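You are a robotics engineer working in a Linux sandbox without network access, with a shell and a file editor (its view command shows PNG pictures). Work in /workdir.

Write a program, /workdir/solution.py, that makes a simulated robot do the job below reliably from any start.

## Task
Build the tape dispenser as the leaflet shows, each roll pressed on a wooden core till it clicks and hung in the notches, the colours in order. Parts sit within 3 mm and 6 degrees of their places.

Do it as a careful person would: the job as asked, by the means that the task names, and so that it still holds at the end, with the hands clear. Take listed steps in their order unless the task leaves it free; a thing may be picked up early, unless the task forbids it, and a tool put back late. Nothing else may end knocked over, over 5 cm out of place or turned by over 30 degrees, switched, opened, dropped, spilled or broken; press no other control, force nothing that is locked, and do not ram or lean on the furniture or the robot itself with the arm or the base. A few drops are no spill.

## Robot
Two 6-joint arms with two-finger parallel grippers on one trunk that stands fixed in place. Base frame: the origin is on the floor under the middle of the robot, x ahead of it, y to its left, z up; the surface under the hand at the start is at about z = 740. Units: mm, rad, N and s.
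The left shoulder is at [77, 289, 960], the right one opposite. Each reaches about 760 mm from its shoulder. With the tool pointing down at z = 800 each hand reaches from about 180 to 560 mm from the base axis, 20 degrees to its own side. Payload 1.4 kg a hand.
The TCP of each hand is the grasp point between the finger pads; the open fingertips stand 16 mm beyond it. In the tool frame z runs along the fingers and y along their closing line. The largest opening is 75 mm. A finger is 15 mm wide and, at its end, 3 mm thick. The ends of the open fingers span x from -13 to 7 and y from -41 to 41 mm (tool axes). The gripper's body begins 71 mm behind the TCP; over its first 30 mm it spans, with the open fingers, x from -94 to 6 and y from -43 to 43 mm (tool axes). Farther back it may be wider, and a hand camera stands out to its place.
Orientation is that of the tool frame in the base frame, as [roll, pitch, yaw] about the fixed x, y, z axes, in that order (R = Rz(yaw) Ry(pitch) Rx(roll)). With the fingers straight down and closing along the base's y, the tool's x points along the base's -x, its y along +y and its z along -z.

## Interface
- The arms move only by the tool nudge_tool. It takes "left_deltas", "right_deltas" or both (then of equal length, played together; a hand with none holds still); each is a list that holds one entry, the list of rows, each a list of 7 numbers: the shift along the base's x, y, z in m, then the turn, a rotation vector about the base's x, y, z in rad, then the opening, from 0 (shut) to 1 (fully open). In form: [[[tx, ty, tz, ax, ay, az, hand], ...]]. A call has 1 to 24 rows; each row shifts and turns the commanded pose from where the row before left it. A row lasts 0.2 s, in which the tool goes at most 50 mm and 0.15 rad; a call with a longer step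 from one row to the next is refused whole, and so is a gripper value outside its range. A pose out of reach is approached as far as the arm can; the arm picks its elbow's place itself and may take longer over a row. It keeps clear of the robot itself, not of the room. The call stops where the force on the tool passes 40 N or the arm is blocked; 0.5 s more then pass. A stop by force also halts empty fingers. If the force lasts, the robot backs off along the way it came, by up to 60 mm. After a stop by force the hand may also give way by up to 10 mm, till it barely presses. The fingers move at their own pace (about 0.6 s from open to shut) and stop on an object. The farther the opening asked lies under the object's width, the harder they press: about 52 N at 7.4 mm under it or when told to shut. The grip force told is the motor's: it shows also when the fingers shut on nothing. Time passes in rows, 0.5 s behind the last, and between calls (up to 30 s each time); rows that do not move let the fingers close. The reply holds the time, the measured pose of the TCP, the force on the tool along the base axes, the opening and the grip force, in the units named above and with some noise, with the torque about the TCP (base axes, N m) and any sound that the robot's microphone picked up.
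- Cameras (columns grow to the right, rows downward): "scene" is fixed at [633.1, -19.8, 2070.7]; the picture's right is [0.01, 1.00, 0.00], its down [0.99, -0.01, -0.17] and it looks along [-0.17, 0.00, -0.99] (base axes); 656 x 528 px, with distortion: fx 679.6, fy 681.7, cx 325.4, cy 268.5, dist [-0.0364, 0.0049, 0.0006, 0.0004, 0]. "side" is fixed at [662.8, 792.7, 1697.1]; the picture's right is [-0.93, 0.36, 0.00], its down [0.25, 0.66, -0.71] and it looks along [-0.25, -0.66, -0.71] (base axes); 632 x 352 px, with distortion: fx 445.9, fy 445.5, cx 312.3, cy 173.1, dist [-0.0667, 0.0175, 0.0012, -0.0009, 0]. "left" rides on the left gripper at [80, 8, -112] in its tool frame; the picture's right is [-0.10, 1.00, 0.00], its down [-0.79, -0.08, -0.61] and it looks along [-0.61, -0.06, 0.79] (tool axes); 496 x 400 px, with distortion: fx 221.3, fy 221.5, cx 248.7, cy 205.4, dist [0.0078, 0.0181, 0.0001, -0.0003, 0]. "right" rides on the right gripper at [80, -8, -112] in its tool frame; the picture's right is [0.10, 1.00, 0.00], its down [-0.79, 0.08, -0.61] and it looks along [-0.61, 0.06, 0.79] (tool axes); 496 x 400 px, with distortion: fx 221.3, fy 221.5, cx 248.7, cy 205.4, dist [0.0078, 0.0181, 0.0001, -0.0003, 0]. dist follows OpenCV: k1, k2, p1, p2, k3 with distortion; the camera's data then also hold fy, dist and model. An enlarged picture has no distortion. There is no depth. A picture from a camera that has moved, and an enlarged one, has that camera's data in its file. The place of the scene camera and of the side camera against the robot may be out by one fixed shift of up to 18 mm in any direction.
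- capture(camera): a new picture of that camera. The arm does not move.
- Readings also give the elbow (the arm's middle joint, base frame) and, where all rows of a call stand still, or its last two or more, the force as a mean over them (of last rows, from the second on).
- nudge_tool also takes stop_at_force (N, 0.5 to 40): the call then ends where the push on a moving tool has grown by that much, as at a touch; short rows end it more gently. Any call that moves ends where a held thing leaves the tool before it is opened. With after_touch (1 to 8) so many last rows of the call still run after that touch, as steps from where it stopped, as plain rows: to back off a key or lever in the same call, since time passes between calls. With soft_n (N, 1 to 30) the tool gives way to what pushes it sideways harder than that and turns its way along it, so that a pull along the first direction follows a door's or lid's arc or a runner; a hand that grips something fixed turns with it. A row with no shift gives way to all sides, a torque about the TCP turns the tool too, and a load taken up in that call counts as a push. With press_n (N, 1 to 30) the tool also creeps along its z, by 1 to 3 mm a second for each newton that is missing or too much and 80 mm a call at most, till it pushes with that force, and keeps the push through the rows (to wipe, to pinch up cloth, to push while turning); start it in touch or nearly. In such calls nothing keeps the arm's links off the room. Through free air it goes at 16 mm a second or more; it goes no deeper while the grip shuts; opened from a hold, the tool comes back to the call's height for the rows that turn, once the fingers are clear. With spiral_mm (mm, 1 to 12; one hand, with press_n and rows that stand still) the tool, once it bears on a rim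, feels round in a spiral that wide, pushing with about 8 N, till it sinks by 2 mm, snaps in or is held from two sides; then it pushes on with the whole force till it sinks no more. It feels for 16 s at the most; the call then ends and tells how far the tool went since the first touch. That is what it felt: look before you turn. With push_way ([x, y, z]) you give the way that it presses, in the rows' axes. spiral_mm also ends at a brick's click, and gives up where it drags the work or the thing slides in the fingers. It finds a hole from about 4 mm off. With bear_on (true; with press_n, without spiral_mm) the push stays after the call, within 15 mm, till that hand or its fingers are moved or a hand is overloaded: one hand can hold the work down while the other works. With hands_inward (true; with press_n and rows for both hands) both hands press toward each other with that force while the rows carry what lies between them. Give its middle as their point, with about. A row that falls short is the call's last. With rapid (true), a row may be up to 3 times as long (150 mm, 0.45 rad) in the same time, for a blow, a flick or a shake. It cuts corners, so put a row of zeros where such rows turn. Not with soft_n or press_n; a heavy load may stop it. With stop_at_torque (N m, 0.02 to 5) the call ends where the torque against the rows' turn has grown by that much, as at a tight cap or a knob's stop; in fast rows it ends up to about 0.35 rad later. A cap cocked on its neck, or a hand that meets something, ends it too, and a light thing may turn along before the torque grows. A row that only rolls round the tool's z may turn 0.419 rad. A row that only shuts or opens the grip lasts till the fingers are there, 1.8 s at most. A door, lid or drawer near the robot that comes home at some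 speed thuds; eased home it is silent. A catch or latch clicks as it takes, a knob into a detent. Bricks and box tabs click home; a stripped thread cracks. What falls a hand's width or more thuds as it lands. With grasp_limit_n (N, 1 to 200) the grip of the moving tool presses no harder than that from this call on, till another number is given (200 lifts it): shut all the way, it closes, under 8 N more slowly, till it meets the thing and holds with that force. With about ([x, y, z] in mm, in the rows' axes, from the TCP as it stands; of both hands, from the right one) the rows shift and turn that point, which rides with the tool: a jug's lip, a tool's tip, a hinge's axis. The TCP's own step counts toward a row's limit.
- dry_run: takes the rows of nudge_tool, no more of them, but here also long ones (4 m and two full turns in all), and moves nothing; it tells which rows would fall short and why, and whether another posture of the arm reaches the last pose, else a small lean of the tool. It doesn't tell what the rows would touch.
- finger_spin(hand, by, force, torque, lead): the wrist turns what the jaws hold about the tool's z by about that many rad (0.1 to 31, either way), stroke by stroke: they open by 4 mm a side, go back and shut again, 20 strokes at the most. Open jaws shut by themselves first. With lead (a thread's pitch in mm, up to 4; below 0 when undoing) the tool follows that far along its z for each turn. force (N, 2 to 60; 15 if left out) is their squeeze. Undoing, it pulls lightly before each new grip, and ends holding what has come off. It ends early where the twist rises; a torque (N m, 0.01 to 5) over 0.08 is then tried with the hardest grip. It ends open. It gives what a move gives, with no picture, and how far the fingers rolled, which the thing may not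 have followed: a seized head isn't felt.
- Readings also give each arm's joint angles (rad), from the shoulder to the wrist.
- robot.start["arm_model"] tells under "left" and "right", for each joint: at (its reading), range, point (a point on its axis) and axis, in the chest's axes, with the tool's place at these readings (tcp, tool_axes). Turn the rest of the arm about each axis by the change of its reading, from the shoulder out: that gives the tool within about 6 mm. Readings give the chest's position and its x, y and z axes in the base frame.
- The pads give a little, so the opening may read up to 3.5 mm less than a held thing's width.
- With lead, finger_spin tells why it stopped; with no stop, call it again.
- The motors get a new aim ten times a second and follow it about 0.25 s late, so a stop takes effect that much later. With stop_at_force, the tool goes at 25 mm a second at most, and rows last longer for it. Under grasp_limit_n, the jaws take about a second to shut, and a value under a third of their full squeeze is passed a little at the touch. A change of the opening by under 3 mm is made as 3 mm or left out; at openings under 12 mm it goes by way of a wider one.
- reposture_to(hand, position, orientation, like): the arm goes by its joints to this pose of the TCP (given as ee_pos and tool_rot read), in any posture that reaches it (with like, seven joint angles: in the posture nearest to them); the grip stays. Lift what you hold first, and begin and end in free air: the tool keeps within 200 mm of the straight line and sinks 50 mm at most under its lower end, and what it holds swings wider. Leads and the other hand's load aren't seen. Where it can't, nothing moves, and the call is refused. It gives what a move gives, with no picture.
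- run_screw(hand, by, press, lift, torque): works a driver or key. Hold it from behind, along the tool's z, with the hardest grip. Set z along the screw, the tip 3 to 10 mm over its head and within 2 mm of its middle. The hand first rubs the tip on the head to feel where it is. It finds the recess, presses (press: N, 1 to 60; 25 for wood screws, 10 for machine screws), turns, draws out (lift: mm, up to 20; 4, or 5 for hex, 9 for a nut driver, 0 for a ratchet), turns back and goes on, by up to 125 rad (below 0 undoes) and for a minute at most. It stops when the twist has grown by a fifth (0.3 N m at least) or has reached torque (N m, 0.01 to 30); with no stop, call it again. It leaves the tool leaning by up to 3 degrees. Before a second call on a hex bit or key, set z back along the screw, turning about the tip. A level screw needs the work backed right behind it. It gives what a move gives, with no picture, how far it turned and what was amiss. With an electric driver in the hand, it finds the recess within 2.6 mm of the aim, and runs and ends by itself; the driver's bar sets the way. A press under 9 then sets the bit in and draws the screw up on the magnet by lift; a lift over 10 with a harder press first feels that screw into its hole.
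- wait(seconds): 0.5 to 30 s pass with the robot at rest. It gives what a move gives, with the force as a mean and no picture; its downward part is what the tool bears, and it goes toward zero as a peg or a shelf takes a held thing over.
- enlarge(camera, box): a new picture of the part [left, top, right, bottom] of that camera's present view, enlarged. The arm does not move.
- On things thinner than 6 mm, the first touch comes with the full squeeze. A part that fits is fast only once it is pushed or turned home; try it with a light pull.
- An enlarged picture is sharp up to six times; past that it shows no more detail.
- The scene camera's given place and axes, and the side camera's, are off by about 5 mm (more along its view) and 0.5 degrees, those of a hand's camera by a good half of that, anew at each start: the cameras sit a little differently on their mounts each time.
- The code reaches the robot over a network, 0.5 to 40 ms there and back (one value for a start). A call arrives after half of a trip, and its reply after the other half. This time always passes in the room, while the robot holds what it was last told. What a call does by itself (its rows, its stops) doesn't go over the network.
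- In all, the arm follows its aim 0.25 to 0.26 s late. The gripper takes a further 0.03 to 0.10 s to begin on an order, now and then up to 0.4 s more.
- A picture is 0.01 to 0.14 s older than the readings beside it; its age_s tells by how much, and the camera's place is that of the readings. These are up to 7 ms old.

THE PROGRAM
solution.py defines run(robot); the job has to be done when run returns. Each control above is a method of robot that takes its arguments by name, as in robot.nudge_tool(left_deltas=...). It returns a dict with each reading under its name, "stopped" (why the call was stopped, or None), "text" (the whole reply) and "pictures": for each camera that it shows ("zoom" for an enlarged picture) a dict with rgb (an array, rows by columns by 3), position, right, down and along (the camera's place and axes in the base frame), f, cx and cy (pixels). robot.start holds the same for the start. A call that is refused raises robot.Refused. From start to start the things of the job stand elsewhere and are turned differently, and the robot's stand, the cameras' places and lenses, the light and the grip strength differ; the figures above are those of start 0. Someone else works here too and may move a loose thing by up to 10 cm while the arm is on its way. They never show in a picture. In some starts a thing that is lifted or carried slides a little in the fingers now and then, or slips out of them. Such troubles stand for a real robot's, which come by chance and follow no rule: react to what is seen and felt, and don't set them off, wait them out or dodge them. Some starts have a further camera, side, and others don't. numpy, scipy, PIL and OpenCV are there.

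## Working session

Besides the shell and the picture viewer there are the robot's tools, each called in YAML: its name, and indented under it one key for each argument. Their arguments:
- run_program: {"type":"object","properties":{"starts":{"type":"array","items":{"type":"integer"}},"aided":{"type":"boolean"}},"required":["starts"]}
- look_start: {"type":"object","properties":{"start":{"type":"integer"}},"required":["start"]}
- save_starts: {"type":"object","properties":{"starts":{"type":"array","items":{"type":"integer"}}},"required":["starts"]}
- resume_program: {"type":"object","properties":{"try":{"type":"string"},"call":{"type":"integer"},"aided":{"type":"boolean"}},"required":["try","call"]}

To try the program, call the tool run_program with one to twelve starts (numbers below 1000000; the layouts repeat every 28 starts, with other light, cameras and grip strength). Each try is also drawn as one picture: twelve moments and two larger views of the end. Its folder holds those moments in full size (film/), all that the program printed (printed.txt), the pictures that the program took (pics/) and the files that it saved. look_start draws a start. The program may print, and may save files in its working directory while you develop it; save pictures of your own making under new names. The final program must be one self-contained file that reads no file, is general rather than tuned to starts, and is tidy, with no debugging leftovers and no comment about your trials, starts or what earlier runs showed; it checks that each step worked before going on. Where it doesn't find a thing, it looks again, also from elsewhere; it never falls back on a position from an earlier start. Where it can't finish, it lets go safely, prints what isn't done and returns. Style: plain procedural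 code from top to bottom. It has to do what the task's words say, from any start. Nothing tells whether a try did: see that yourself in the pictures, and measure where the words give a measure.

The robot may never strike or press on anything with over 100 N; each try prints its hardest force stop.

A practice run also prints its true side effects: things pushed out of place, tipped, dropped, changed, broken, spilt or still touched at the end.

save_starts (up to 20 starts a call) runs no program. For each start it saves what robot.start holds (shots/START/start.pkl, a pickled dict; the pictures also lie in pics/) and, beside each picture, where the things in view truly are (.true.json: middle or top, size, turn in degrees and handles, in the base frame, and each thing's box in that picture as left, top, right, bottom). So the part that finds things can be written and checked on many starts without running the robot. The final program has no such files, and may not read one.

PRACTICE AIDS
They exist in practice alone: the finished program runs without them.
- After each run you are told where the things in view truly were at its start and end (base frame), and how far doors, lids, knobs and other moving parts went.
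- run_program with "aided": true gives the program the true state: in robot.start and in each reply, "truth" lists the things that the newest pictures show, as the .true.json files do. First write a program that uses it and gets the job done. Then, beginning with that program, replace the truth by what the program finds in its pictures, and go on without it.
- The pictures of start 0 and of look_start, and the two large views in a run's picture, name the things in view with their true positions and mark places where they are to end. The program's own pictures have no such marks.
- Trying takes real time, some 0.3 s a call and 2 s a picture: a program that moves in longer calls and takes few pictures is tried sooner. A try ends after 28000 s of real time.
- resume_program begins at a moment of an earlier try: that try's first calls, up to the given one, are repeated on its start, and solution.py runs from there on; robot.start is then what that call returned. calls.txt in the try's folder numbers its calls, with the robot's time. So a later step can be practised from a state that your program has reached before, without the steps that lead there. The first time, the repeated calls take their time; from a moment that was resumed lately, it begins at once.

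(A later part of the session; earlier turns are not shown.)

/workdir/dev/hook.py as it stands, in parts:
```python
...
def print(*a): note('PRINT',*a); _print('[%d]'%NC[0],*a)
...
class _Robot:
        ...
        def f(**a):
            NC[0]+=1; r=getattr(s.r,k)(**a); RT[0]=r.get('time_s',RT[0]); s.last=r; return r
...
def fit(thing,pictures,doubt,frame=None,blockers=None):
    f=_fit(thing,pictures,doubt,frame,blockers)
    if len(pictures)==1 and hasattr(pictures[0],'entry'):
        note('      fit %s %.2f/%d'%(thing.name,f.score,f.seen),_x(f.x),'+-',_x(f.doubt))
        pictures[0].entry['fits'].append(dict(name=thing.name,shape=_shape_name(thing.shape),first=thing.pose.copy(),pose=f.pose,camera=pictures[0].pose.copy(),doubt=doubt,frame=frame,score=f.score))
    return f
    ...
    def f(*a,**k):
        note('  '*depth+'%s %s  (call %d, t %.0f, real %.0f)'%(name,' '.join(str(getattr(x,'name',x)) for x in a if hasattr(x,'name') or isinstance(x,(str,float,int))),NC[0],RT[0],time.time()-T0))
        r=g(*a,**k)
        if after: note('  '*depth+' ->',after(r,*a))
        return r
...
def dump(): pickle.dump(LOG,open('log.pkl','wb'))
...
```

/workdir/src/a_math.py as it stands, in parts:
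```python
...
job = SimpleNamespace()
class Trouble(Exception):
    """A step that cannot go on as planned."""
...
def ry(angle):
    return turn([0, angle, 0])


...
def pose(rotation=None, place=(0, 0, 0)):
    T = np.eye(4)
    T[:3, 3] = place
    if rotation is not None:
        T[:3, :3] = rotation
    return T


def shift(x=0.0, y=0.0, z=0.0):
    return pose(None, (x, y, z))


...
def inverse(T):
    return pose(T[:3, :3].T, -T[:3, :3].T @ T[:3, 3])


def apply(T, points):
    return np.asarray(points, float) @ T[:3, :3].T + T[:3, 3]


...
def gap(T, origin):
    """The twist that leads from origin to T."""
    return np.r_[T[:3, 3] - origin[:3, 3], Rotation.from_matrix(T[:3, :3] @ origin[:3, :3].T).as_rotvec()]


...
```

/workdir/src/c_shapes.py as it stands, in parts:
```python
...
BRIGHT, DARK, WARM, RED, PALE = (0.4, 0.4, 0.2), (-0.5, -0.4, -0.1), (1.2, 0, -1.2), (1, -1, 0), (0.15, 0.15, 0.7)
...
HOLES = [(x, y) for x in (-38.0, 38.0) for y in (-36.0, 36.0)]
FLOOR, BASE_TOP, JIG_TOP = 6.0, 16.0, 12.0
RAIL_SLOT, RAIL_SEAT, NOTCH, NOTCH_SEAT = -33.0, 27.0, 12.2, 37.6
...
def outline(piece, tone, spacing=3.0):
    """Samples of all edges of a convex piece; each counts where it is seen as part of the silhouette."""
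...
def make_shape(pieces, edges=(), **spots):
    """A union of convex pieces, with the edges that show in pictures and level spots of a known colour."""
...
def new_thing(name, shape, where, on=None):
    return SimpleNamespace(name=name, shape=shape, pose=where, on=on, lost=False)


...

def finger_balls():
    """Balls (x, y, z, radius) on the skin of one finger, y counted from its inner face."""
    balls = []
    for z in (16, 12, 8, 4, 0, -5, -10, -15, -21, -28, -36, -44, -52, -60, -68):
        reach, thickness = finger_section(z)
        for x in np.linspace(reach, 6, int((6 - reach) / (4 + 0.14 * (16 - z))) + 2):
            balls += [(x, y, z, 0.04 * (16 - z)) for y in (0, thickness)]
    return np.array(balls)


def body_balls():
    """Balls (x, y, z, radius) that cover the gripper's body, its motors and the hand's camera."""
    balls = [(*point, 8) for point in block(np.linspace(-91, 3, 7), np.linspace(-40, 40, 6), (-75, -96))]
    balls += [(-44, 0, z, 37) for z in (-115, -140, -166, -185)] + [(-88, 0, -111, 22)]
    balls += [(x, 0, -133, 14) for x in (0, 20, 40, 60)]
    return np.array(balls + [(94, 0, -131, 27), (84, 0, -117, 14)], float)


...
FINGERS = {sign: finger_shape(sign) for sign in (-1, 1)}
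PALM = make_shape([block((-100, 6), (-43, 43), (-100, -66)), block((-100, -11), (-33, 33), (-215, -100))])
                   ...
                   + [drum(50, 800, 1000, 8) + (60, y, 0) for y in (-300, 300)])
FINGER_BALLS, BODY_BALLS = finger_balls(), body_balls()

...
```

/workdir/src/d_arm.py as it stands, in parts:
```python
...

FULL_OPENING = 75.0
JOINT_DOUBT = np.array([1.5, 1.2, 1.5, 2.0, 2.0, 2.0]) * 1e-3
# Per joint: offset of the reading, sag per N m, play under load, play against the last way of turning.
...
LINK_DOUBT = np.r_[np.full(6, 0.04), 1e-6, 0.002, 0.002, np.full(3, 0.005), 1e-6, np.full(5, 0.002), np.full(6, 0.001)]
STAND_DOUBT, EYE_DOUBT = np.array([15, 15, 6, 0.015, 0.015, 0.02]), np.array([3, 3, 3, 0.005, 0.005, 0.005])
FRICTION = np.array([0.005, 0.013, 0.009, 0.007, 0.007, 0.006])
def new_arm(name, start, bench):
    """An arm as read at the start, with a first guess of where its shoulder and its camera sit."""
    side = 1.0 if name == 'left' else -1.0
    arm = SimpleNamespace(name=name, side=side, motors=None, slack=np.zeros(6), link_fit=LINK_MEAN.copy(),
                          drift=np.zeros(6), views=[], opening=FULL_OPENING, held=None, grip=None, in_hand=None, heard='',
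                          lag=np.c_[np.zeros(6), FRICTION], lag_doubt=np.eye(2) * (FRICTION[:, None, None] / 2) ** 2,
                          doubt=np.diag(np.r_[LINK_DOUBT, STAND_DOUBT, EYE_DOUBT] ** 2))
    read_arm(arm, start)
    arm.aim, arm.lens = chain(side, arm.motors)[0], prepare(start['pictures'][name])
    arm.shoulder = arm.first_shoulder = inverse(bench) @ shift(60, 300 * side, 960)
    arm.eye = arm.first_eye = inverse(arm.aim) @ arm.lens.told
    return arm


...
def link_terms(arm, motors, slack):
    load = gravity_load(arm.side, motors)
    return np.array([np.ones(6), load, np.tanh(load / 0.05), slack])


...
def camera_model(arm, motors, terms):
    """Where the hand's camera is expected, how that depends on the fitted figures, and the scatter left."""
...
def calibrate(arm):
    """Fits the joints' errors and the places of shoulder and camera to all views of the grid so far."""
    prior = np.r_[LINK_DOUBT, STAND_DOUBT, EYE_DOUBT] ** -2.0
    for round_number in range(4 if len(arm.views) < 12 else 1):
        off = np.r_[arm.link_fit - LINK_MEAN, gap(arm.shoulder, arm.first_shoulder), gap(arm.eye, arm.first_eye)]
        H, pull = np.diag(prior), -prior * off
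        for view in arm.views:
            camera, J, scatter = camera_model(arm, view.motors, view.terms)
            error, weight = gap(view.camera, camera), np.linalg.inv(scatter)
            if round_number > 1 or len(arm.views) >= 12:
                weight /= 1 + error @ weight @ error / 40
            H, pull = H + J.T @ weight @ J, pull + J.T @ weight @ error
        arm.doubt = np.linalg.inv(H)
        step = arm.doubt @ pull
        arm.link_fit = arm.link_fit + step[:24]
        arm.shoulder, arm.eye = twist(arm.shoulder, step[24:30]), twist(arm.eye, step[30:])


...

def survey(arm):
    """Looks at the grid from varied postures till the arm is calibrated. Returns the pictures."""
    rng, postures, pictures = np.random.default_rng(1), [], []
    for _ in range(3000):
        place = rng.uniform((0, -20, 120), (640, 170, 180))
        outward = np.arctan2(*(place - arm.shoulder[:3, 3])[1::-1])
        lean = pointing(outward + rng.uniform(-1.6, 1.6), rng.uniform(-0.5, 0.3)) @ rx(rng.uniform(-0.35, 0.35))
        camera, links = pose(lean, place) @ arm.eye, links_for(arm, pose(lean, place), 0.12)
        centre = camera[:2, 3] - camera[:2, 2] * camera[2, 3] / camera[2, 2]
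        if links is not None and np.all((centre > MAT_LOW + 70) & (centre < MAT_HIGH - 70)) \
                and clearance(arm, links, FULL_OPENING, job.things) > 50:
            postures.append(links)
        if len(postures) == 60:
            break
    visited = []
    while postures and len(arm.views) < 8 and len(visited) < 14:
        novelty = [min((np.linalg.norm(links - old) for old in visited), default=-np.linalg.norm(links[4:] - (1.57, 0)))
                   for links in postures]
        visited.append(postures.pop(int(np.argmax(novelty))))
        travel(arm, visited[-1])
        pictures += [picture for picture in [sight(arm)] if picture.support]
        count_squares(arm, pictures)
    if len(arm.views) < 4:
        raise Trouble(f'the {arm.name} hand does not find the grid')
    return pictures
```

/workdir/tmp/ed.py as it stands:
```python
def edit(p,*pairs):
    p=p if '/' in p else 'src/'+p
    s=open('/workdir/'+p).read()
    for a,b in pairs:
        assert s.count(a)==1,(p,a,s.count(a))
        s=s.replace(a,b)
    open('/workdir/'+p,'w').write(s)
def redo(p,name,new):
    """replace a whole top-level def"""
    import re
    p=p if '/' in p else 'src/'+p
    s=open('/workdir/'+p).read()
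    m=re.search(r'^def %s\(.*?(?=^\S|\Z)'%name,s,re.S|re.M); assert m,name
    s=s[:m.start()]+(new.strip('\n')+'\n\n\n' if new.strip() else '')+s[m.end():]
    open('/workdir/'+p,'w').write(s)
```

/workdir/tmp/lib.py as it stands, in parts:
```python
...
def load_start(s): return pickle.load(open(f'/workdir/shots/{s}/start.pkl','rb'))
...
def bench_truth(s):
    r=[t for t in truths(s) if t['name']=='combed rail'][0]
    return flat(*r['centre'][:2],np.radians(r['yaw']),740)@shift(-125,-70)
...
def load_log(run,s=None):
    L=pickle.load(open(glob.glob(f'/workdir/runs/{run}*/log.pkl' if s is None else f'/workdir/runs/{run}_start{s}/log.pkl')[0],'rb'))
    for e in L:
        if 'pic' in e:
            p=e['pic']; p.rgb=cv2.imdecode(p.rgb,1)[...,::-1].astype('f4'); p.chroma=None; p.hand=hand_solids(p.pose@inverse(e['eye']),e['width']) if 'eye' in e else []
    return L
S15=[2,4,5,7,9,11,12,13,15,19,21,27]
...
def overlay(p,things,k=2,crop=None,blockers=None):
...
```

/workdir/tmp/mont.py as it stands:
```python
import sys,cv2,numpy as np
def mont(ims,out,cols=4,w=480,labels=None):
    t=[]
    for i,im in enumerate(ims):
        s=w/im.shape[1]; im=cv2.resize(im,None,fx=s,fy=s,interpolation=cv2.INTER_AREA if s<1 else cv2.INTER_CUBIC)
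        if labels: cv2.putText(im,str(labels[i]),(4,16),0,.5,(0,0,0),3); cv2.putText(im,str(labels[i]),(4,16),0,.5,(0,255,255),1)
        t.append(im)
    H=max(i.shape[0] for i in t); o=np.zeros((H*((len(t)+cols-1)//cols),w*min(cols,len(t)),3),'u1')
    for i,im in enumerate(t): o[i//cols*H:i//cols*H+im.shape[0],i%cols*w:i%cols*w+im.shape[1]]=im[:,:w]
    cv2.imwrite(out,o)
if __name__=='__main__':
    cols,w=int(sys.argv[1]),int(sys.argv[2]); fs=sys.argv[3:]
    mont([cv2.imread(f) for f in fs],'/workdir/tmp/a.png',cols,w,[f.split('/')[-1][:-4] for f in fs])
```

View /workdir/tmp/a.png

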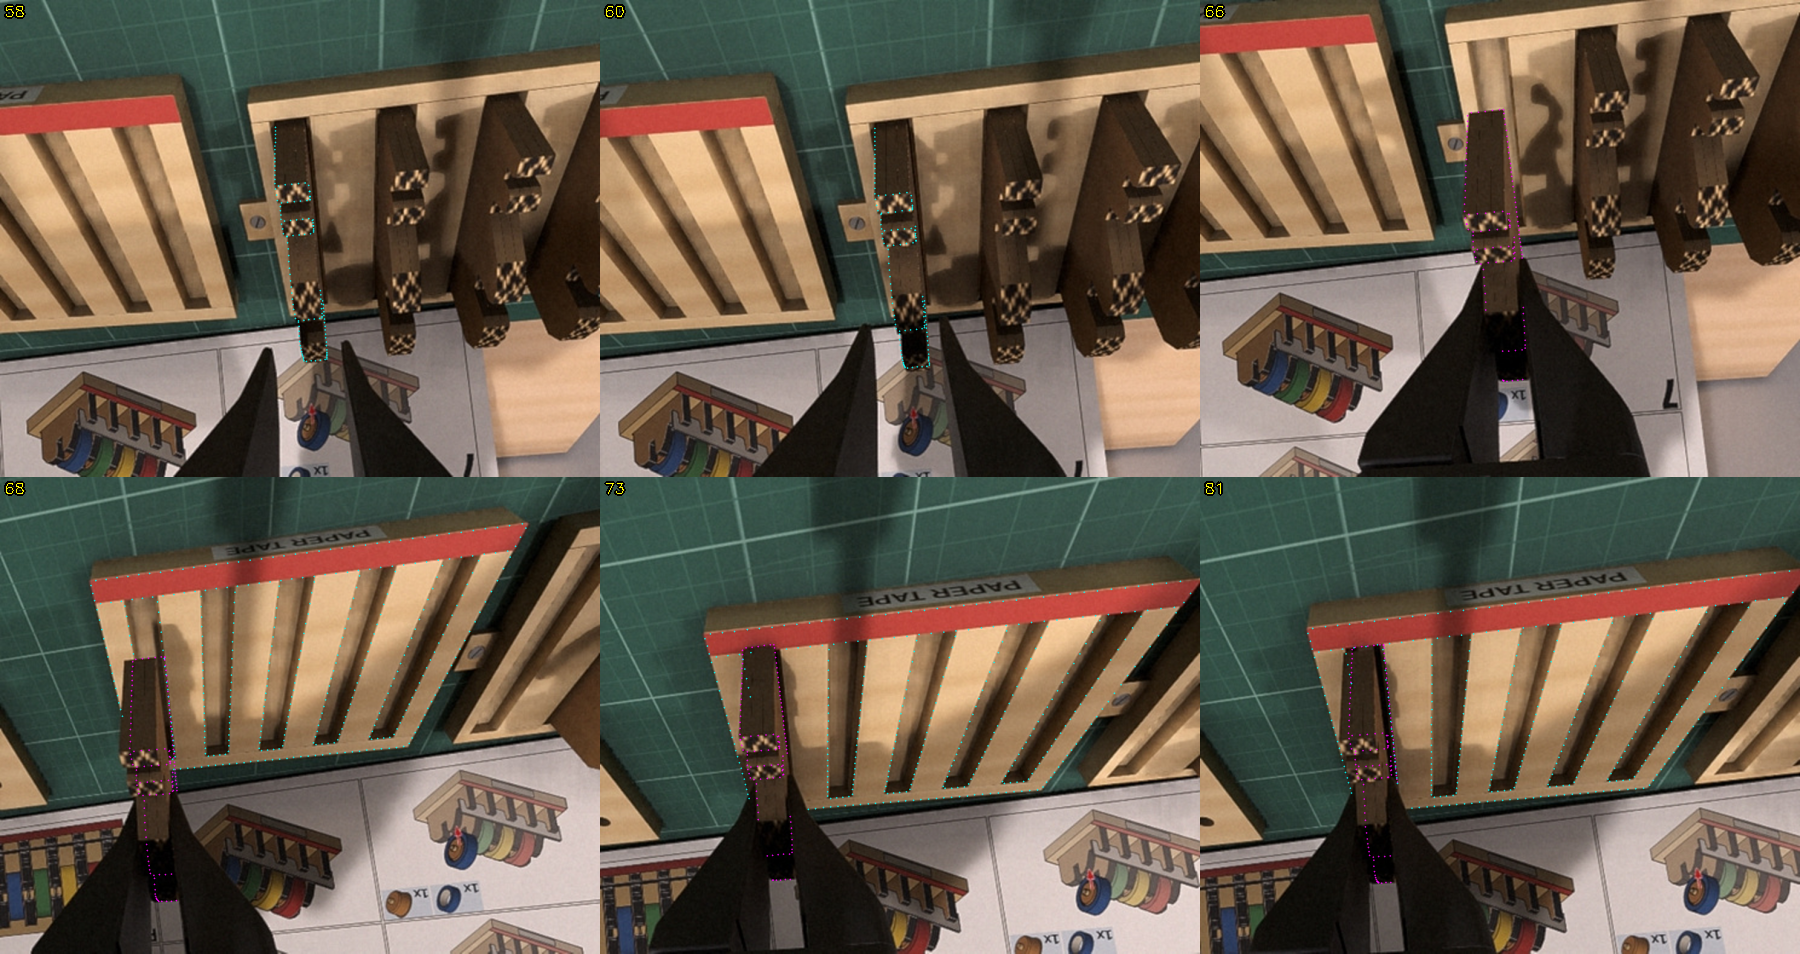

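```bash
cd /workdir && cat > tmp/t_fing2.py <<'EOF'
exec(open('/workdir/tmp/lib.py').read())
def pair(w):
    pcs=[p+(0,sg*w/2,0) for sg in(-1,1) for p in FINGERS[sg].pieces[:2]]
    return make_shape(pcs+[PALM.pieces[0]]+[FINGERS[sg].pieces[2]+(0,sg*w/2,0) for sg in(-1,1)],[outline(p,DARK,2) for p in pcs])
job.things=[]; ims=[]; sh=pair(75); X=[]
for s in S15:
    L=load_log('015',s); S=[e for e in L if e['kind']=='sight']
    for cam in('left','right'):
        E=[e for e in S if e['cam']==cam and e['width']>70]; eye=E[-1]['eye']
        P=[e['pic'] for e in E][:8]; first=inverse(E[0]['pic'].told)
        for p in P: p.pose=eye; p.hand=[]
        t=new_thing('f',sh,np.eye(4)); f=fit(t,P,(1.5,1.5,1.5,.005,.005,.005)); 
        nominal=np.array([80,8*(1 if cam=='left' else -1),-112])
        print(s,cam,len(P),'%.2f'%f.score,f.x[:3],np.degrees(f.x[3:]),f.doubt[:3],'eye',eye[:3,3]-nominal, 'eye by fingers',(inverse(f.pose)@eye)[:3,3]-nominal); X.append(f.x)
        t.pose=f.pose
        if len(ims)<4 and cam=='left': ims.append(overlay(P[1],[t],4)[500:1300,300:1700])
X=np.array(X); print(X.mean(0),X.std(0))
mont(ims,'tmp/a.png',2,900)
EOF
python tmp/t_fing2.py
```

```text
2 left 8 0.81 [ 2.17  0.85 -0.18] [ 0.32 -1.59 -0.27] [0.13 0.11 0.19] eye [-0.63  1.7  -2.28] eye by fingers [-6.05  0.56 -4.26]
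2 right 8 0.77 [ 2.02 -0.21 -3.15] [-0.09 -1.68  0.03] [0.14 0.11 0.19] eye [-1.06  4.07  4.29] eye by fingers [-6.19  4.4   5.23]
4 left 8 0.77 [-0.68 -0.05  4.79] [ 0.08 -1.93  0.03] [0.12 0.1  0.2 ] eye [ 1.22 -0.08 -1.16] eye by fingers [-2.12 -0.22 -8.65]
4 right 8 0.84 [ 0.33 -1.55 -2.39] [-0.26 -2.39  0.21] [0.11 0.1  0.17] eye [-2.55  0.17  3.55] eye by fingers [-7.39  1.93  2.79]
5 left 8 0.83 [0.95 0.68 0.07] [ 0.21 -2.1  -0.18] [0.12 0.1  0.19] eye [ 1.39 -1.97 -2.2 ] eye by fingers [-3.82 -2.83 -5.16]
5 right 8 0.80 [0.3  0.31 0.48] [ 0.1  -2.45  0.01] [0.12 0.1  0.19] eye [ 0.37 -0.14  1.86] eye by fingers [-4.73 -0.67 -1.92]
7 left 8 0.81 [ 2.12  0.41 -5.94] [ 0.14 -1.56 -0.07] [0.13 0.11 0.18] eye [-2.68 -0.85  1.99] eye by fingers [-7.67 -1.41  5.91]
7 right 8 0.82 [-0.39  0.45  2.47] [-0.12 -2.25  0.23] [0.12 0.1  0.19] eye [ 0.11 -0.9   0.11] eye by fingers [-4.11 -1.42 -5.46]
9 left 8 0.79 [ 1.13  0.41 -1.4 ] [ 0.22 -1.9  -0.17] [0.13 0.1  0.2 ] eye [2.2  0.21 0.7 ] eye by fingers [-2.65 -0.4  -0.55]
9 right 8 0.83 [ 0.87  0.03 -0.37] [-0.11 -2.51  0.02] [0.11 0.1  0.18] eye [0.11 1.34 0.69] eye by fingers [-5.69  1.49 -2.31]
11 left 8 0.77 [ 1.42 -0.07 -1.56] [ 0.19 -1.33 -0.14] [0.14 0.11 0.19] eye [-1.77 -0.83  0.15] eye by fingers [-5.8  -0.94 -0.07]
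11 right 8 0.85 [ 0.01  0.95 -1.49] [-0.1  -1.73  0.07] [0.13 0.1  0.18] eye [-1.84 -1.47  3.01] eye by fingers [-5.13 -2.32  2.18]
12 left 8 0.84 [ 0.   -0.94  0.24] [-0.07 -2.09 -0.16] [0.13 0.1  0.19] eye [ 2.72 -1.12  1.17] eye by fingers [-1.41  0.18 -2.01]
12 right 8 0.77 [-0.52  0.05  0.41] [ 0.31 -1.97  0.18] [0.1  0.09 0.21] eye [ 3.19 -4.33 -0.89] eye by fingers [-0.27 -5.26 -4.04]
13 left 8 0.83 [ 1.58  0.24 -3.  ] [ 0.17 -2.   -0.06] [0.13 0.1  0.18] eye [2.39 0.63 0.01] eye by fingers [-3.05  0.14  0.24]
13 right 8 0.78 [ 2.47  0.27 -3.41] [-0.09 -1.65 -0.04] [0.13 0.11 0.19] eye [-1.26 -0.45  1.09] eye by fingers [-6.86 -0.49  2.32]
15 left 8 0.80 [ 2.3   0.18 -2.7 ] [ 0.1  -1.55 -0.21] [0.13 0.11 0.18] eye [-0.83  1.54  0.68] eye by fingers [-6.12  1.45  1.33]
15 right 8 0.80 [-0.63 -0.03  2.1 ] [-0.19 -2.27  0.25] [0.12 0.1  0.19] eye [ 1.43 -2.5   0.59] eye by fingers [-2.55 -2.43 -4.71]
19 left 8 0.81 [ 1.47 -0.63 -2.11] [-0.11 -1.84  0.02] [0.14 0.11 0.19] eye [ 1.43  1.66 -0.73] eye by fingers [-3.62  2.49 -1.11]
19 right 8 0.80 [ 1.74 -0.42 -2.92] [-0.12 -1.65  0.11] [0.13 0.11 0.19] eye [-1.23  1.21  0.76] eye by fingers [-6.13  1.72  1.49]
21 left 8 0.83 [-0.66 -0.83  2.03] [-0.04 -2.24 -0.05] [0.12 0.1  0.19] eye [ 2.29  1.35 -0.73] eye by fingers [-1.61  2.33 -5.91]
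21 right 8 0.76 [ 0.63  0.01 -0.07] [ 0.03 -2.37  0.06] [0.11 0.1  0.2 ] eye [-0.58 -0.95  1.03] eye by fingers [-5.86 -1.09 -2.05]
27 left 8 0.81 [0.98 0.02 0.18] [ 0.22 -2.07 -0.16] [0.12 0.1  0.19] eye [ 2.71 -0.27 -4.97] eye by fingers [-2.58 -0.52 -8.06]
27 right 8 0.79 [ 0.92 -1.87 -2.04] [-0.27 -2.12  0.21] [0.1  0.1  0.19] eye [-2.05 -1.44 -1.35] eye by fingers [-7.16  0.69 -2.12]
[ 0.86 -0.07 -0.83  0.   -0.03 -0.  ] [1.   0.67 2.28 0.   0.01 0.  ]
```

View /workdir/tmp/a.png

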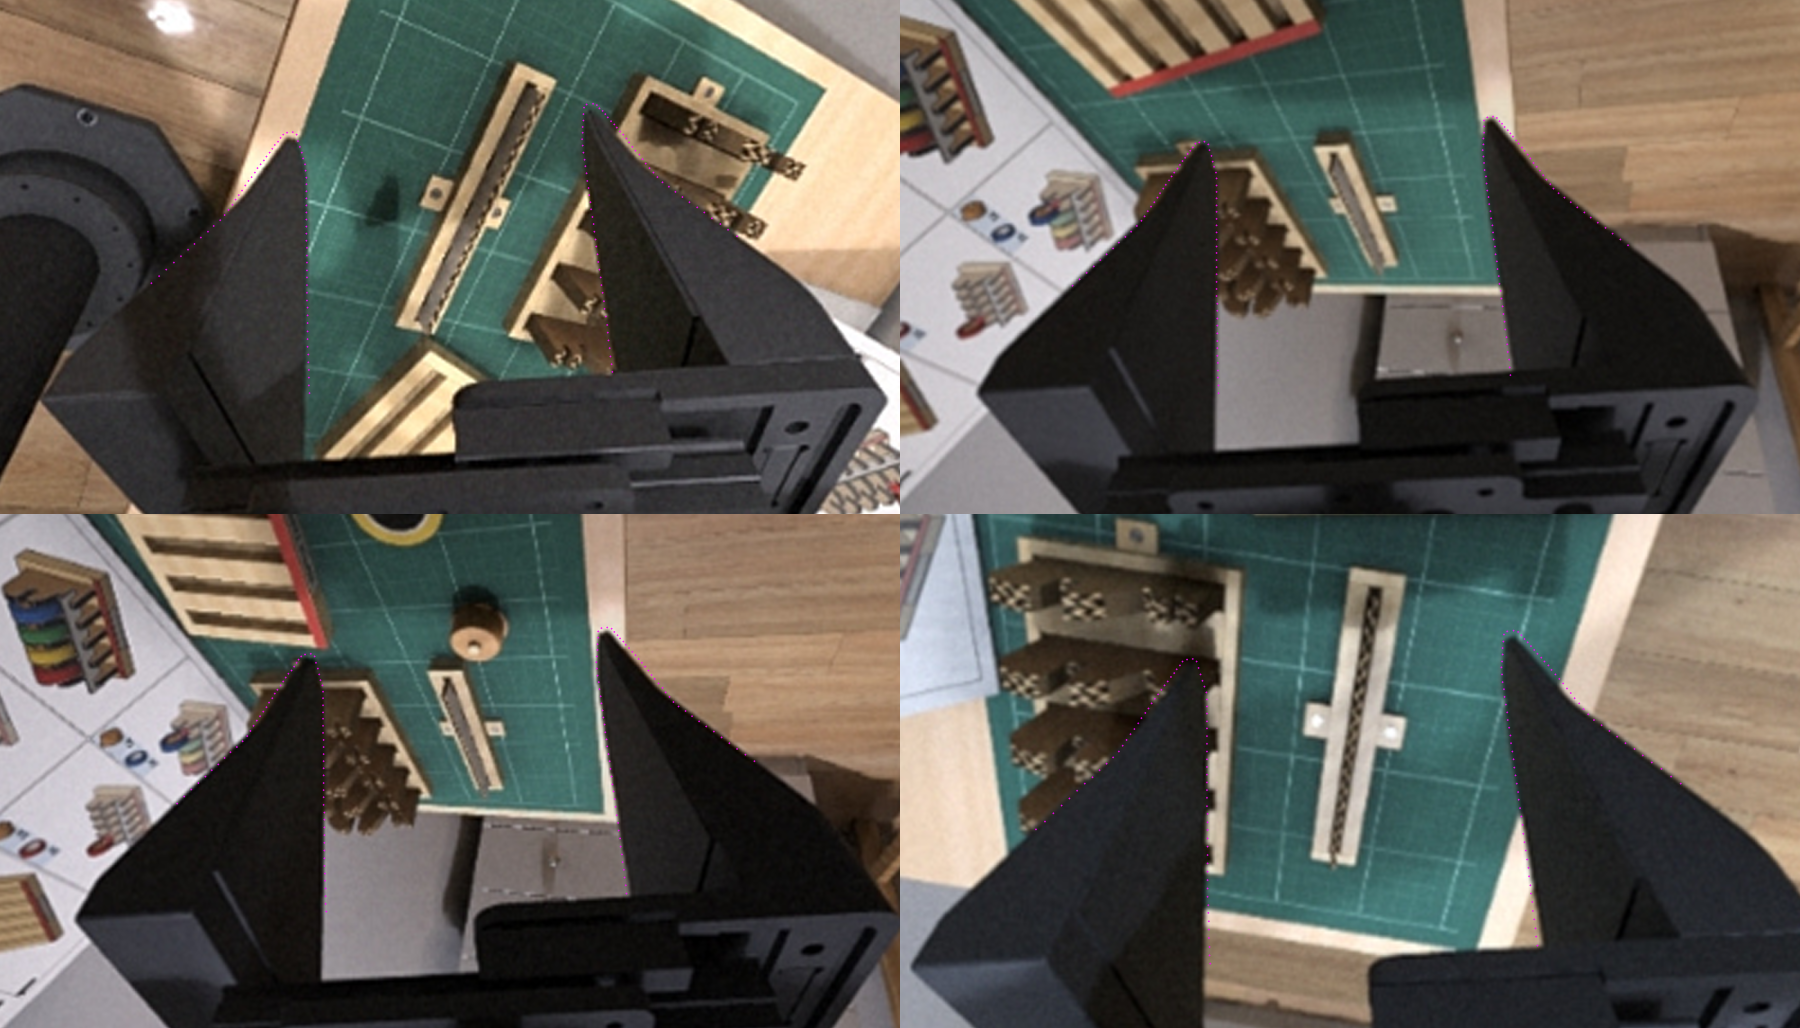

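```bash
cd /workdir && cat > tmp/t_fing2.py <<'EOF'
exec(open('/workdir/tmp/lib.py').read())
def pair(w):
    pcs=[p+(0,sg*w/2,0) for sg in(-1,1) for p in FINGERS[sg].pieces[:2]]
    return make_shape(pcs+[PALM.pieces[0]]+[FINGERS[sg].pieces[2]+(0,sg*w/2,0) for sg in(-1,1)],[outline(p,DARK,2) for p in pcs])
job.things=[]; ims=[]; sh=pair(75); X=[]; D={}
for s in S15:
    L=load_log('015',s); S=[e for e in L if e['kind']=='sight']; st=load_start(s); B=bench_truth(s)
    for cam in('left','right'):
        E=[e for e in S if e['cam']==cam and e['width']>70]; a=new_arm(cam,st,B); eye=a.eye
        P=[e['pic'] for e in E][:8]
        for p in P: p.pose=eye; p.hand=[]
        t=new_thing('f',sh,np.eye(4)); f=fit(t,P,(4,4,4,.02,.06,.02),shift(6,0,16)); 
        print(s,cam,len(P),'%.2f'%f.score,f.x[:3],np.degrees(f.x[3:]),f.doubt[:3],np.degrees(f.doubt[3:]),'first',eye[:3,3],'kin',E[-1]['eye'][:3,3]-eye[:3,3],P[0].f); X.append(f.x)
        D[s,cam]=(eye,E[-1]['eye'],f.pose,np.mean([p.rgb for p in P],0),P[0].f,P[0].centre)
X=np.array(X); X[:,3:]=np.degrees(X[:,3:]); print(X.mean(0),X.std(0)); pickle.dump(D,open('tmp/fing.pkl','wb'))
EOF
python tmp/t_fing2.py
```

```text
2 left 8 0.83 [ 0.99 -2.31  3.04] [ 0.66 -4.6  -0.02] [0.14 0.13 0.18] [0.24 0.19 0.31] first [  80.86    7.   -111.13] kin [-1.5   2.7  -3.15] 221.3
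2 right 8 0.80 [-0.82 -3.9  -6.26] [-0.17 -4.92  0.25] [0.13 0.12 0.17] [0.22 0.18 0.3 ] first [  79.06   -7.77 -110.63] kin [-0.12  3.85  2.93] 221.3
4 left 8 0.77 [-5.39  0.    7.34] [ 0.01 -4.33 -0.14] [0.16 0.13 0.2 ] [0.24 0.22 0.33] first [  79.08    8.05 -110.9 ] kin [ 2.14 -0.13 -2.26] 221.3
4 right 8 0.84 [ 2.1  -0.98 -3.78] [-0.11 -4.16  0.43] [0.13 0.12 0.16] [0.21 0.17 0.28] first [  80.6    -7.45 -110.52] kin [-3.15 -0.38  2.07] 221.3
5 left 8 0.83 [-0.99  2.4   3.14] [ 0.1  -4.32 -0.43] [0.14 0.12 0.18] [0.22 0.19 0.29] first [  81.36    7.75 -111.58] kin [ 0.02 -1.72 -2.62] 221.3
5 right 8 0.80 [-2.29 -0.45  1.  ] [-0.23 -4.65 -0.01] [0.14 0.13 0.18] [0.23 0.19 0.3 ] first [  79.83   -9.25 -110.31] kin [0.53 1.11 0.17] 221.3
7 left 8 0.83 [ 2.55  2.31 -7.46] [ 0.05 -4.53 -0.23] [0.13 0.12 0.16] [0.23 0.19 0.3 ] first [  80.13    8.94 -111.42] kin [-2.81 -1.79  1.42] 221.3
7 right 8 0.82 [-1.47  2.01  4.26] [-0.15 -4.37  0.4 ] [0.14 0.12 0.19] [0.23 0.19 0.3 ] first [  81.11   -7.72 -110.7 ] kin [-1.   -1.18 -1.19] 221.3
9 left 8 0.80 [-4.43 -0.83 -1.46] [ 0.09 -4.96 -0.48] [0.15 0.13 0.19] [0.22 0.21 0.31] first [  79.2     7.35 -111.43] kin [2.99 0.86 0.14] 221.3
9 right 8 0.84 [-1.76 -0.06  0.97] [ 0.18 -4.78  0.33] [0.14 0.13 0.18] [0.23 0.19 0.31] first [  79.81   -6.58 -110.25] kin [ 0.3  -0.08 -1.06] 221.3
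11 left 8 0.79 [ 1.62 -0.39 -1.14] [ 0.09 -4.37 -0.24] [0.14 0.13 0.18] [0.23 0.19 0.3 ] first [  81.03    6.86 -111.49] kin [-2.8   0.3  -0.36] 221.3
11 right 8 0.85 [-1.83  2.45 -3.33] [-0.39 -4.67  0.18] [0.13 0.12 0.17] [0.2  0.18 0.28] first [  79.28   -8.58 -110.51] kin [-1.11 -0.89  1.52] 221.3
12 left 8 0.85 [-5.83 -1.21 -0.66] [-0.13 -4.77 -0.42] [0.14 0.11 0.18] [0.2  0.18 0.27] first [  79.62    6.97 -111.71] kin [ 3.1  -0.09  0.87] 221.3
12 right 8 0.81 [-7.02  5.99  3.41] [-0.62 -4.82  0.37] [0.14 0.11 0.19] [0.2  0.19 0.27] first [  79.05   -7.54 -110.43] kin [ 4.14 -4.79 -2.46] 221.3
13 left 8 0.84 [-2.52 -0.44 -2.59] [ 0.12 -4.99 -0.12] [0.14 0.12 0.17] [0.21 0.19 0.29] first [  81.2     7.87 -111.44] kin [ 1.18  0.76 -0.55] 221.3
13 right 8 0.79 [ 1.49 -0.07 -2.74] [-0.32 -4.61 -0.14] [0.13 0.12 0.17] [0.24 0.19 0.3 ] first [  80.07   -8.97 -110.5 ] kin [-1.33  0.52 -0.41] 221.3
15 left 8 0.83 [ 1.49 -3.06 -2.93] [ 0.44 -4.57  0.09] [0.14 0.12 0.17] [0.23 0.19 0.3 ] first [  80.85    6.87 -111.54] kin [-1.68  2.67  0.22] 221.3
15 right 8 0.80 [-5.6   2.31  3.45] [-0.03 -4.55  0.4 ] [0.15 0.12 0.19] [0.21 0.19 0.29] first [  78.88   -8.18 -110.5 ] kin [ 2.55 -2.32 -0.92] 221.3
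19 left 8 0.82 [-2.66 -3.62 -0.52] [-0.09 -4.69  0.1 ] [0.14 0.12 0.18] [0.22 0.2  0.3 ] first [  79.78    6.81 -111.34] kin [ 1.66  2.85 -1.38] 221.3
19 right 8 0.81 [-0.67 -0.91 -2.44] [-0.21 -4.68 -0.04] [0.14 0.13 0.17] [0.23 0.19 0.31] first [  79.23   -7.18 -110.64] kin [-0.46  0.39 -0.61] 221.3
21 left 8 0.83 [-5.18 -3.89  3.64] [ 0.25 -4.59 -0.13] [0.15 0.12 0.19] [0.22 0.2  0.29] first [  80.36    6.85 -111.36] kin [ 1.93  2.5  -1.37] 221.3
21 right 8 0.76 [-1.44  1.01  1.37] [-0.01 -4.42 -0.02] [0.14 0.12 0.19] [0.23 0.19 0.29] first [  79.08   -8.02 -110.29] kin [ 0.34 -0.92 -0.67] 221.3
27 left 8 0.80 [-3.4  -0.72  5.91] [ 0.02 -4.38 -0.32] [0.15 0.12 0.19] [0.23 0.21 0.3 ] first [  80.34    6.92 -111.66] kin [ 2.37  0.81 -5.31] 221.3
27 right 8 0.79 [0.12 0.14 1.52] [ 0.04 -4.21  0.56] [0.14 0.13 0.18] [0.25 0.2  0.32] first [  78.74   -7.83 -110.36] kin [-0.78 -1.61 -2.99] 221.3
[-1.79 -0.18  0.16 -0.02 -4.58  0.02] [2.7  2.29 3.66 0.26 0.22 0.29]
```

```bash
cd /workdir && python - <<'EOF'
exec(open('/workdir/tmp/lib.py').read())
L=load_log('015',4); print([ (e['kind'],list(e.keys())) for e in L if e['kind']=='sight'][0]); print(set(e['kind'] for e in L))
L=load_log('018',21); print(set(e['kind'] for e in L))
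print(open('runs/018_start21/calls.txt').read()[:900])
import json; print(json.dumps(json.load(open(glob.glob('shots/21/pics/*scene*.true.json')[0]))['things'][:4]))
EOF
```

```text
('sight', ['kind', 'pic', 'cam', 'eye', 'width', 'held', 'in_hand', 'things'])
{'scene', 'bench', 'sight'}
{'send', 'scene', 'sight'}
1 5.1 s nudge_tool
2 8.3 s nudge_tool
3 8.3 s capture
4 10.0 s enlarge
5 10.1 s enlarge
6 10.1 s enlarge
7 10.2 s enlarge
8 10.2 s enlarge
9 10.2 s enlarge
10 19.9 s nudge_tool
11 20.6 s nudge_tool
12 20.7 s capture
13 26.2 s nudge_tool
14 27.7 s nudge_tool
15 27.7 s capture
16 33.4 s nudge_tool
17 35.0 s nudge_tool
18 35.0 s capture
19 40.7 s nudge_tool
20 41.7 s nudge_tool
21 41.7 s capture
22 47.5 s nudge_tool
23 48.4 s nudge_tool
24 48.5 s capture
25 51.9 s nudge_tool
26 52.0 s capture
27 57.6 s nudge_tool
28 57.6 s capture
29 62.6 s nudge_tool
30 62.6 s capture
31 68.5 s nudge_tool
32 71.6 s nudge_tool
33 77.1 s nudge_tool
34 79.1 s nudge_tool
35 79.1 s capture
36 83.2 s nudge_tool
37 83.2 s capture
38 88.8 s nudge_tool
39 90.6 s nudge_tool
40 90.6 s capture
41 96.4 s nudge_tool
42 97.9 s nudge_tool
43 98.0 s capture
44 103.9 s nudge_tool
45 104.7 s nudge_tool
46 104.7 s capture
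47 
[{"name": "dispenser base", "centre": [506.0, 61.0, 748.0], "size": [150.0, 101.0, 16.0], "yaw": -92.0, "tilt": 0, "foot_top_z": [740.0, 756.0], "box": [203, 290, 290, 382]}, {"name": "notched cheek", "centre": [515.0, 317.0, 772.0], "size": [10.0, 84.0, 53.0], "yaw": -90.0, "tilt": 0, "foot_top_z": [746.0, 799.0], "box": [253, 448, 323, 493]}, {"name": "notched cheek", "centre": [515.0, 281.0, 772.0], "size": [10.0, 84.0, 53.0], "yaw": -90.0, "tilt": 0, "foot_top_z": [746.0, 799.0], "box": [246, 425, 314, 468]}, {"name": "notched cheek", "centre": [515.0, 245.0, 772.0], "size": [10.0, 84.0, 53.0], "yaw": -90.0, "tilt": 0, "foot_top_z": [746.0, 799.0], "box": [238, 402, 305, 445]}]
```

```bash
cd /workdir && python - <<'EOF'
exec(open('/workdir/tmp/ed.py').read())
edit('c_shapes.py',
('''def finger_balls():''','''def jaws_shape():
    """Both fingers, wide open, as the hand's camera sees them: their near edges lean a little toward it."""
    lean = shift(4.2, 0, 16.2) @ pose(ry(-0.08)) @ shift(-6, 0, -16)
    fingers = [[apply(lean, piece + (0, sign * FULL_OPENING / 2, 0)) for piece in FINGERS[sign].pieces] for sign in FINGERS]
    return make_shape([*fingers[0], *fingers[1], apply(lean, PALM.pieces[0])],
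                      [outline(piece, DARK, 2) for pieces in fingers for piece in pieces[:2]])


def finger_balls():'''),
('FINGER_BALLS, BODY_BALLS = finger_balls(), body_balls()','JAWS, FINGER_BALLS, BODY_BALLS = jaws_shape(), finger_balls(), body_balls()'),
('FLOOR, BASE_TOP, JIG_TOP = 6.0, 16.0, 12.0','FLOOR, BASE_TOP, JIG_TOP, FULL_OPENING = 6.0, 16.0, 12.0, 75.0'))
edit('d_arm.py',('FULL_OPENING = 75.0\n',''),
('''STAND_DOUBT, EYE_DOUBT = np.array([15, 15, 6, 0.015, 0.015, 0.02]), np.array([3, 3, 3, 0.005, 0.005, 0.005])''',
'''STAND_DOUBT, EYE_DOUBT = np.array([15, 15, 6, 0.015, 0.015, 0.02]), np.array([3, 3, 3, 0.005, 0.005, 0.005])'''),
("doubt=np.diag(np.r_[LINK_DOUBT, STAND_DOUBT, EYE_DOUBT] ** 2))","eye_doubt=EYE_DOUBT, doubt=np.diag(np.r_[LINK_DOUBT, STAND_DOUBT, EYE_DOUBT] ** 2))"),
("prior = np.r_[LINK_DOUBT, STAND_DOUBT, EYE_DOUBT] ** -2.0","prior = np.r_[LINK_DOUBT, STAND_DOUBT, arm.eye_doubt] ** -2.0"),
('''def survey(arm):''','''def gauge_fingers(arm, pictures):
    """Fixes the camera's place in the hand by where its pictures show the open fingers."""
    views = [SimpleNamespace(**{**vars(picture), 'pose': arm.first_eye, 'hand': []}) for picture in pictures]
    found = fit(new_thing('jaws', JAWS, np.eye(4)), views, EYE_DOUBT * (1.3, 1.3, 1.3, 0.9, 0.9, 0.9), shift(*arm.first_eye[:3, 3]), [])
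    if found.score > 0.55:
        arm.first_eye, arm.eye_doubt = inverse(found.pose) @ arm.first_eye, EYE_DOUBT / 50
        calibrate(arm)
        arm.drift = np.zeros(6)


def survey(arm):'''),
('''        raise Trouble(f'the {arm.name} hand does not find the grid')
''','''        raise Trouble(f'the {arm.name} hand does not find the grid')
    gauge_fingers(arm, pictures)
'''))
EOF
cat > tmp/t_gauge.py <<'EOF'
exec(open('/workdir/tmp/lib.py').read())
for run,s in(('018',21),('018',10)):
    L=load_log(run,s); st=load_start(s); B=bench_truth(s); job.things=[]
    for cam in('left','right'):
        a=new_arm(cam,st,B); P=[]; later=[]
        for e in L:
            if e['kind']=='send' and e['arm']==cam:
                a.slack=np.clip(a.slack+(e['motors']-a.motors)/.004,-1,1); a.motors=e['motors']
            if e['kind']=='sight' and e['cam']==cam and e['pic'].support>300:
                v=SimpleNamespace(motors=a.motors,terms=link_terms(a,a.motors,a.slack),camera=e['pic'].pose)
                if e['width']>70 and len(P)<8: P.append(e['pic']); a.views.append(v); calibrate(a)
                else: later.append(v)
        def res():
            return [np.array([gap(v.camera,camera_model(a,v.motors,v.terms)[0]) for v in V])[:,:3] for V in(a.views,later[:30]) if V]
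        print(s,cam,'eye',a.eye[:3,3],'doubt',np.sqrt(np.diag(a.doubt))[30:33],*['rms %s'%np.sqrt((r**2).mean(0)) for r in res()])
        gauge_fingers(a,P)
        print(s,cam,'eye',a.eye[:3,3],a.first_eye[:3,3],*['rms %s'%np.sqrt((r**2).mean(0)) for r in res()])
EOF
python tmp/t_gauge.py
```

```text
21 left eye [  82.88    8.94 -112.44] doubt [0.3  0.65 0.74] rms [0.3  0.14 0.3 ] rms [0.48 1.15 1.41]
21 left eye [  83.68   10.31 -114.98] [  83.71   10.43 -115.  ] rms [0.69 0.86 0.24] rms [0.32 0.5  1.1 ]
21 right eye [  79.38   -8.97 -111.21] doubt [0.3  0.64 0.9 ] rms [0.05 0.08 0.1 ]
21 right eye [  78.93   -8.93 -111.33] [  78.9    -8.92 -111.34] rms [0.29 0.21 0.11]
10 left eye [  76.1    7.5 -109.9] doubt [0.36 0.65 0.92] rms [ 0.22 17.44  0.25] rms [0.3  0.94 0.6 ]
10 left eye [  75.42    8.16 -106.82] [  75.42    8.16 -106.8 ] rms [ 0.43 17.27  0.3 ] rms [0.89 0.16 0.69]
10 right eye [  79.74   -8.11 -111.99] doubt [0.3  0.64 0.91] rms [0.11 0.12 0.05]
10 right eye [  78.76   -7.51 -111.05] [  78.7    -7.44 -111.07] rms [0.54 0.75 0.15]
```

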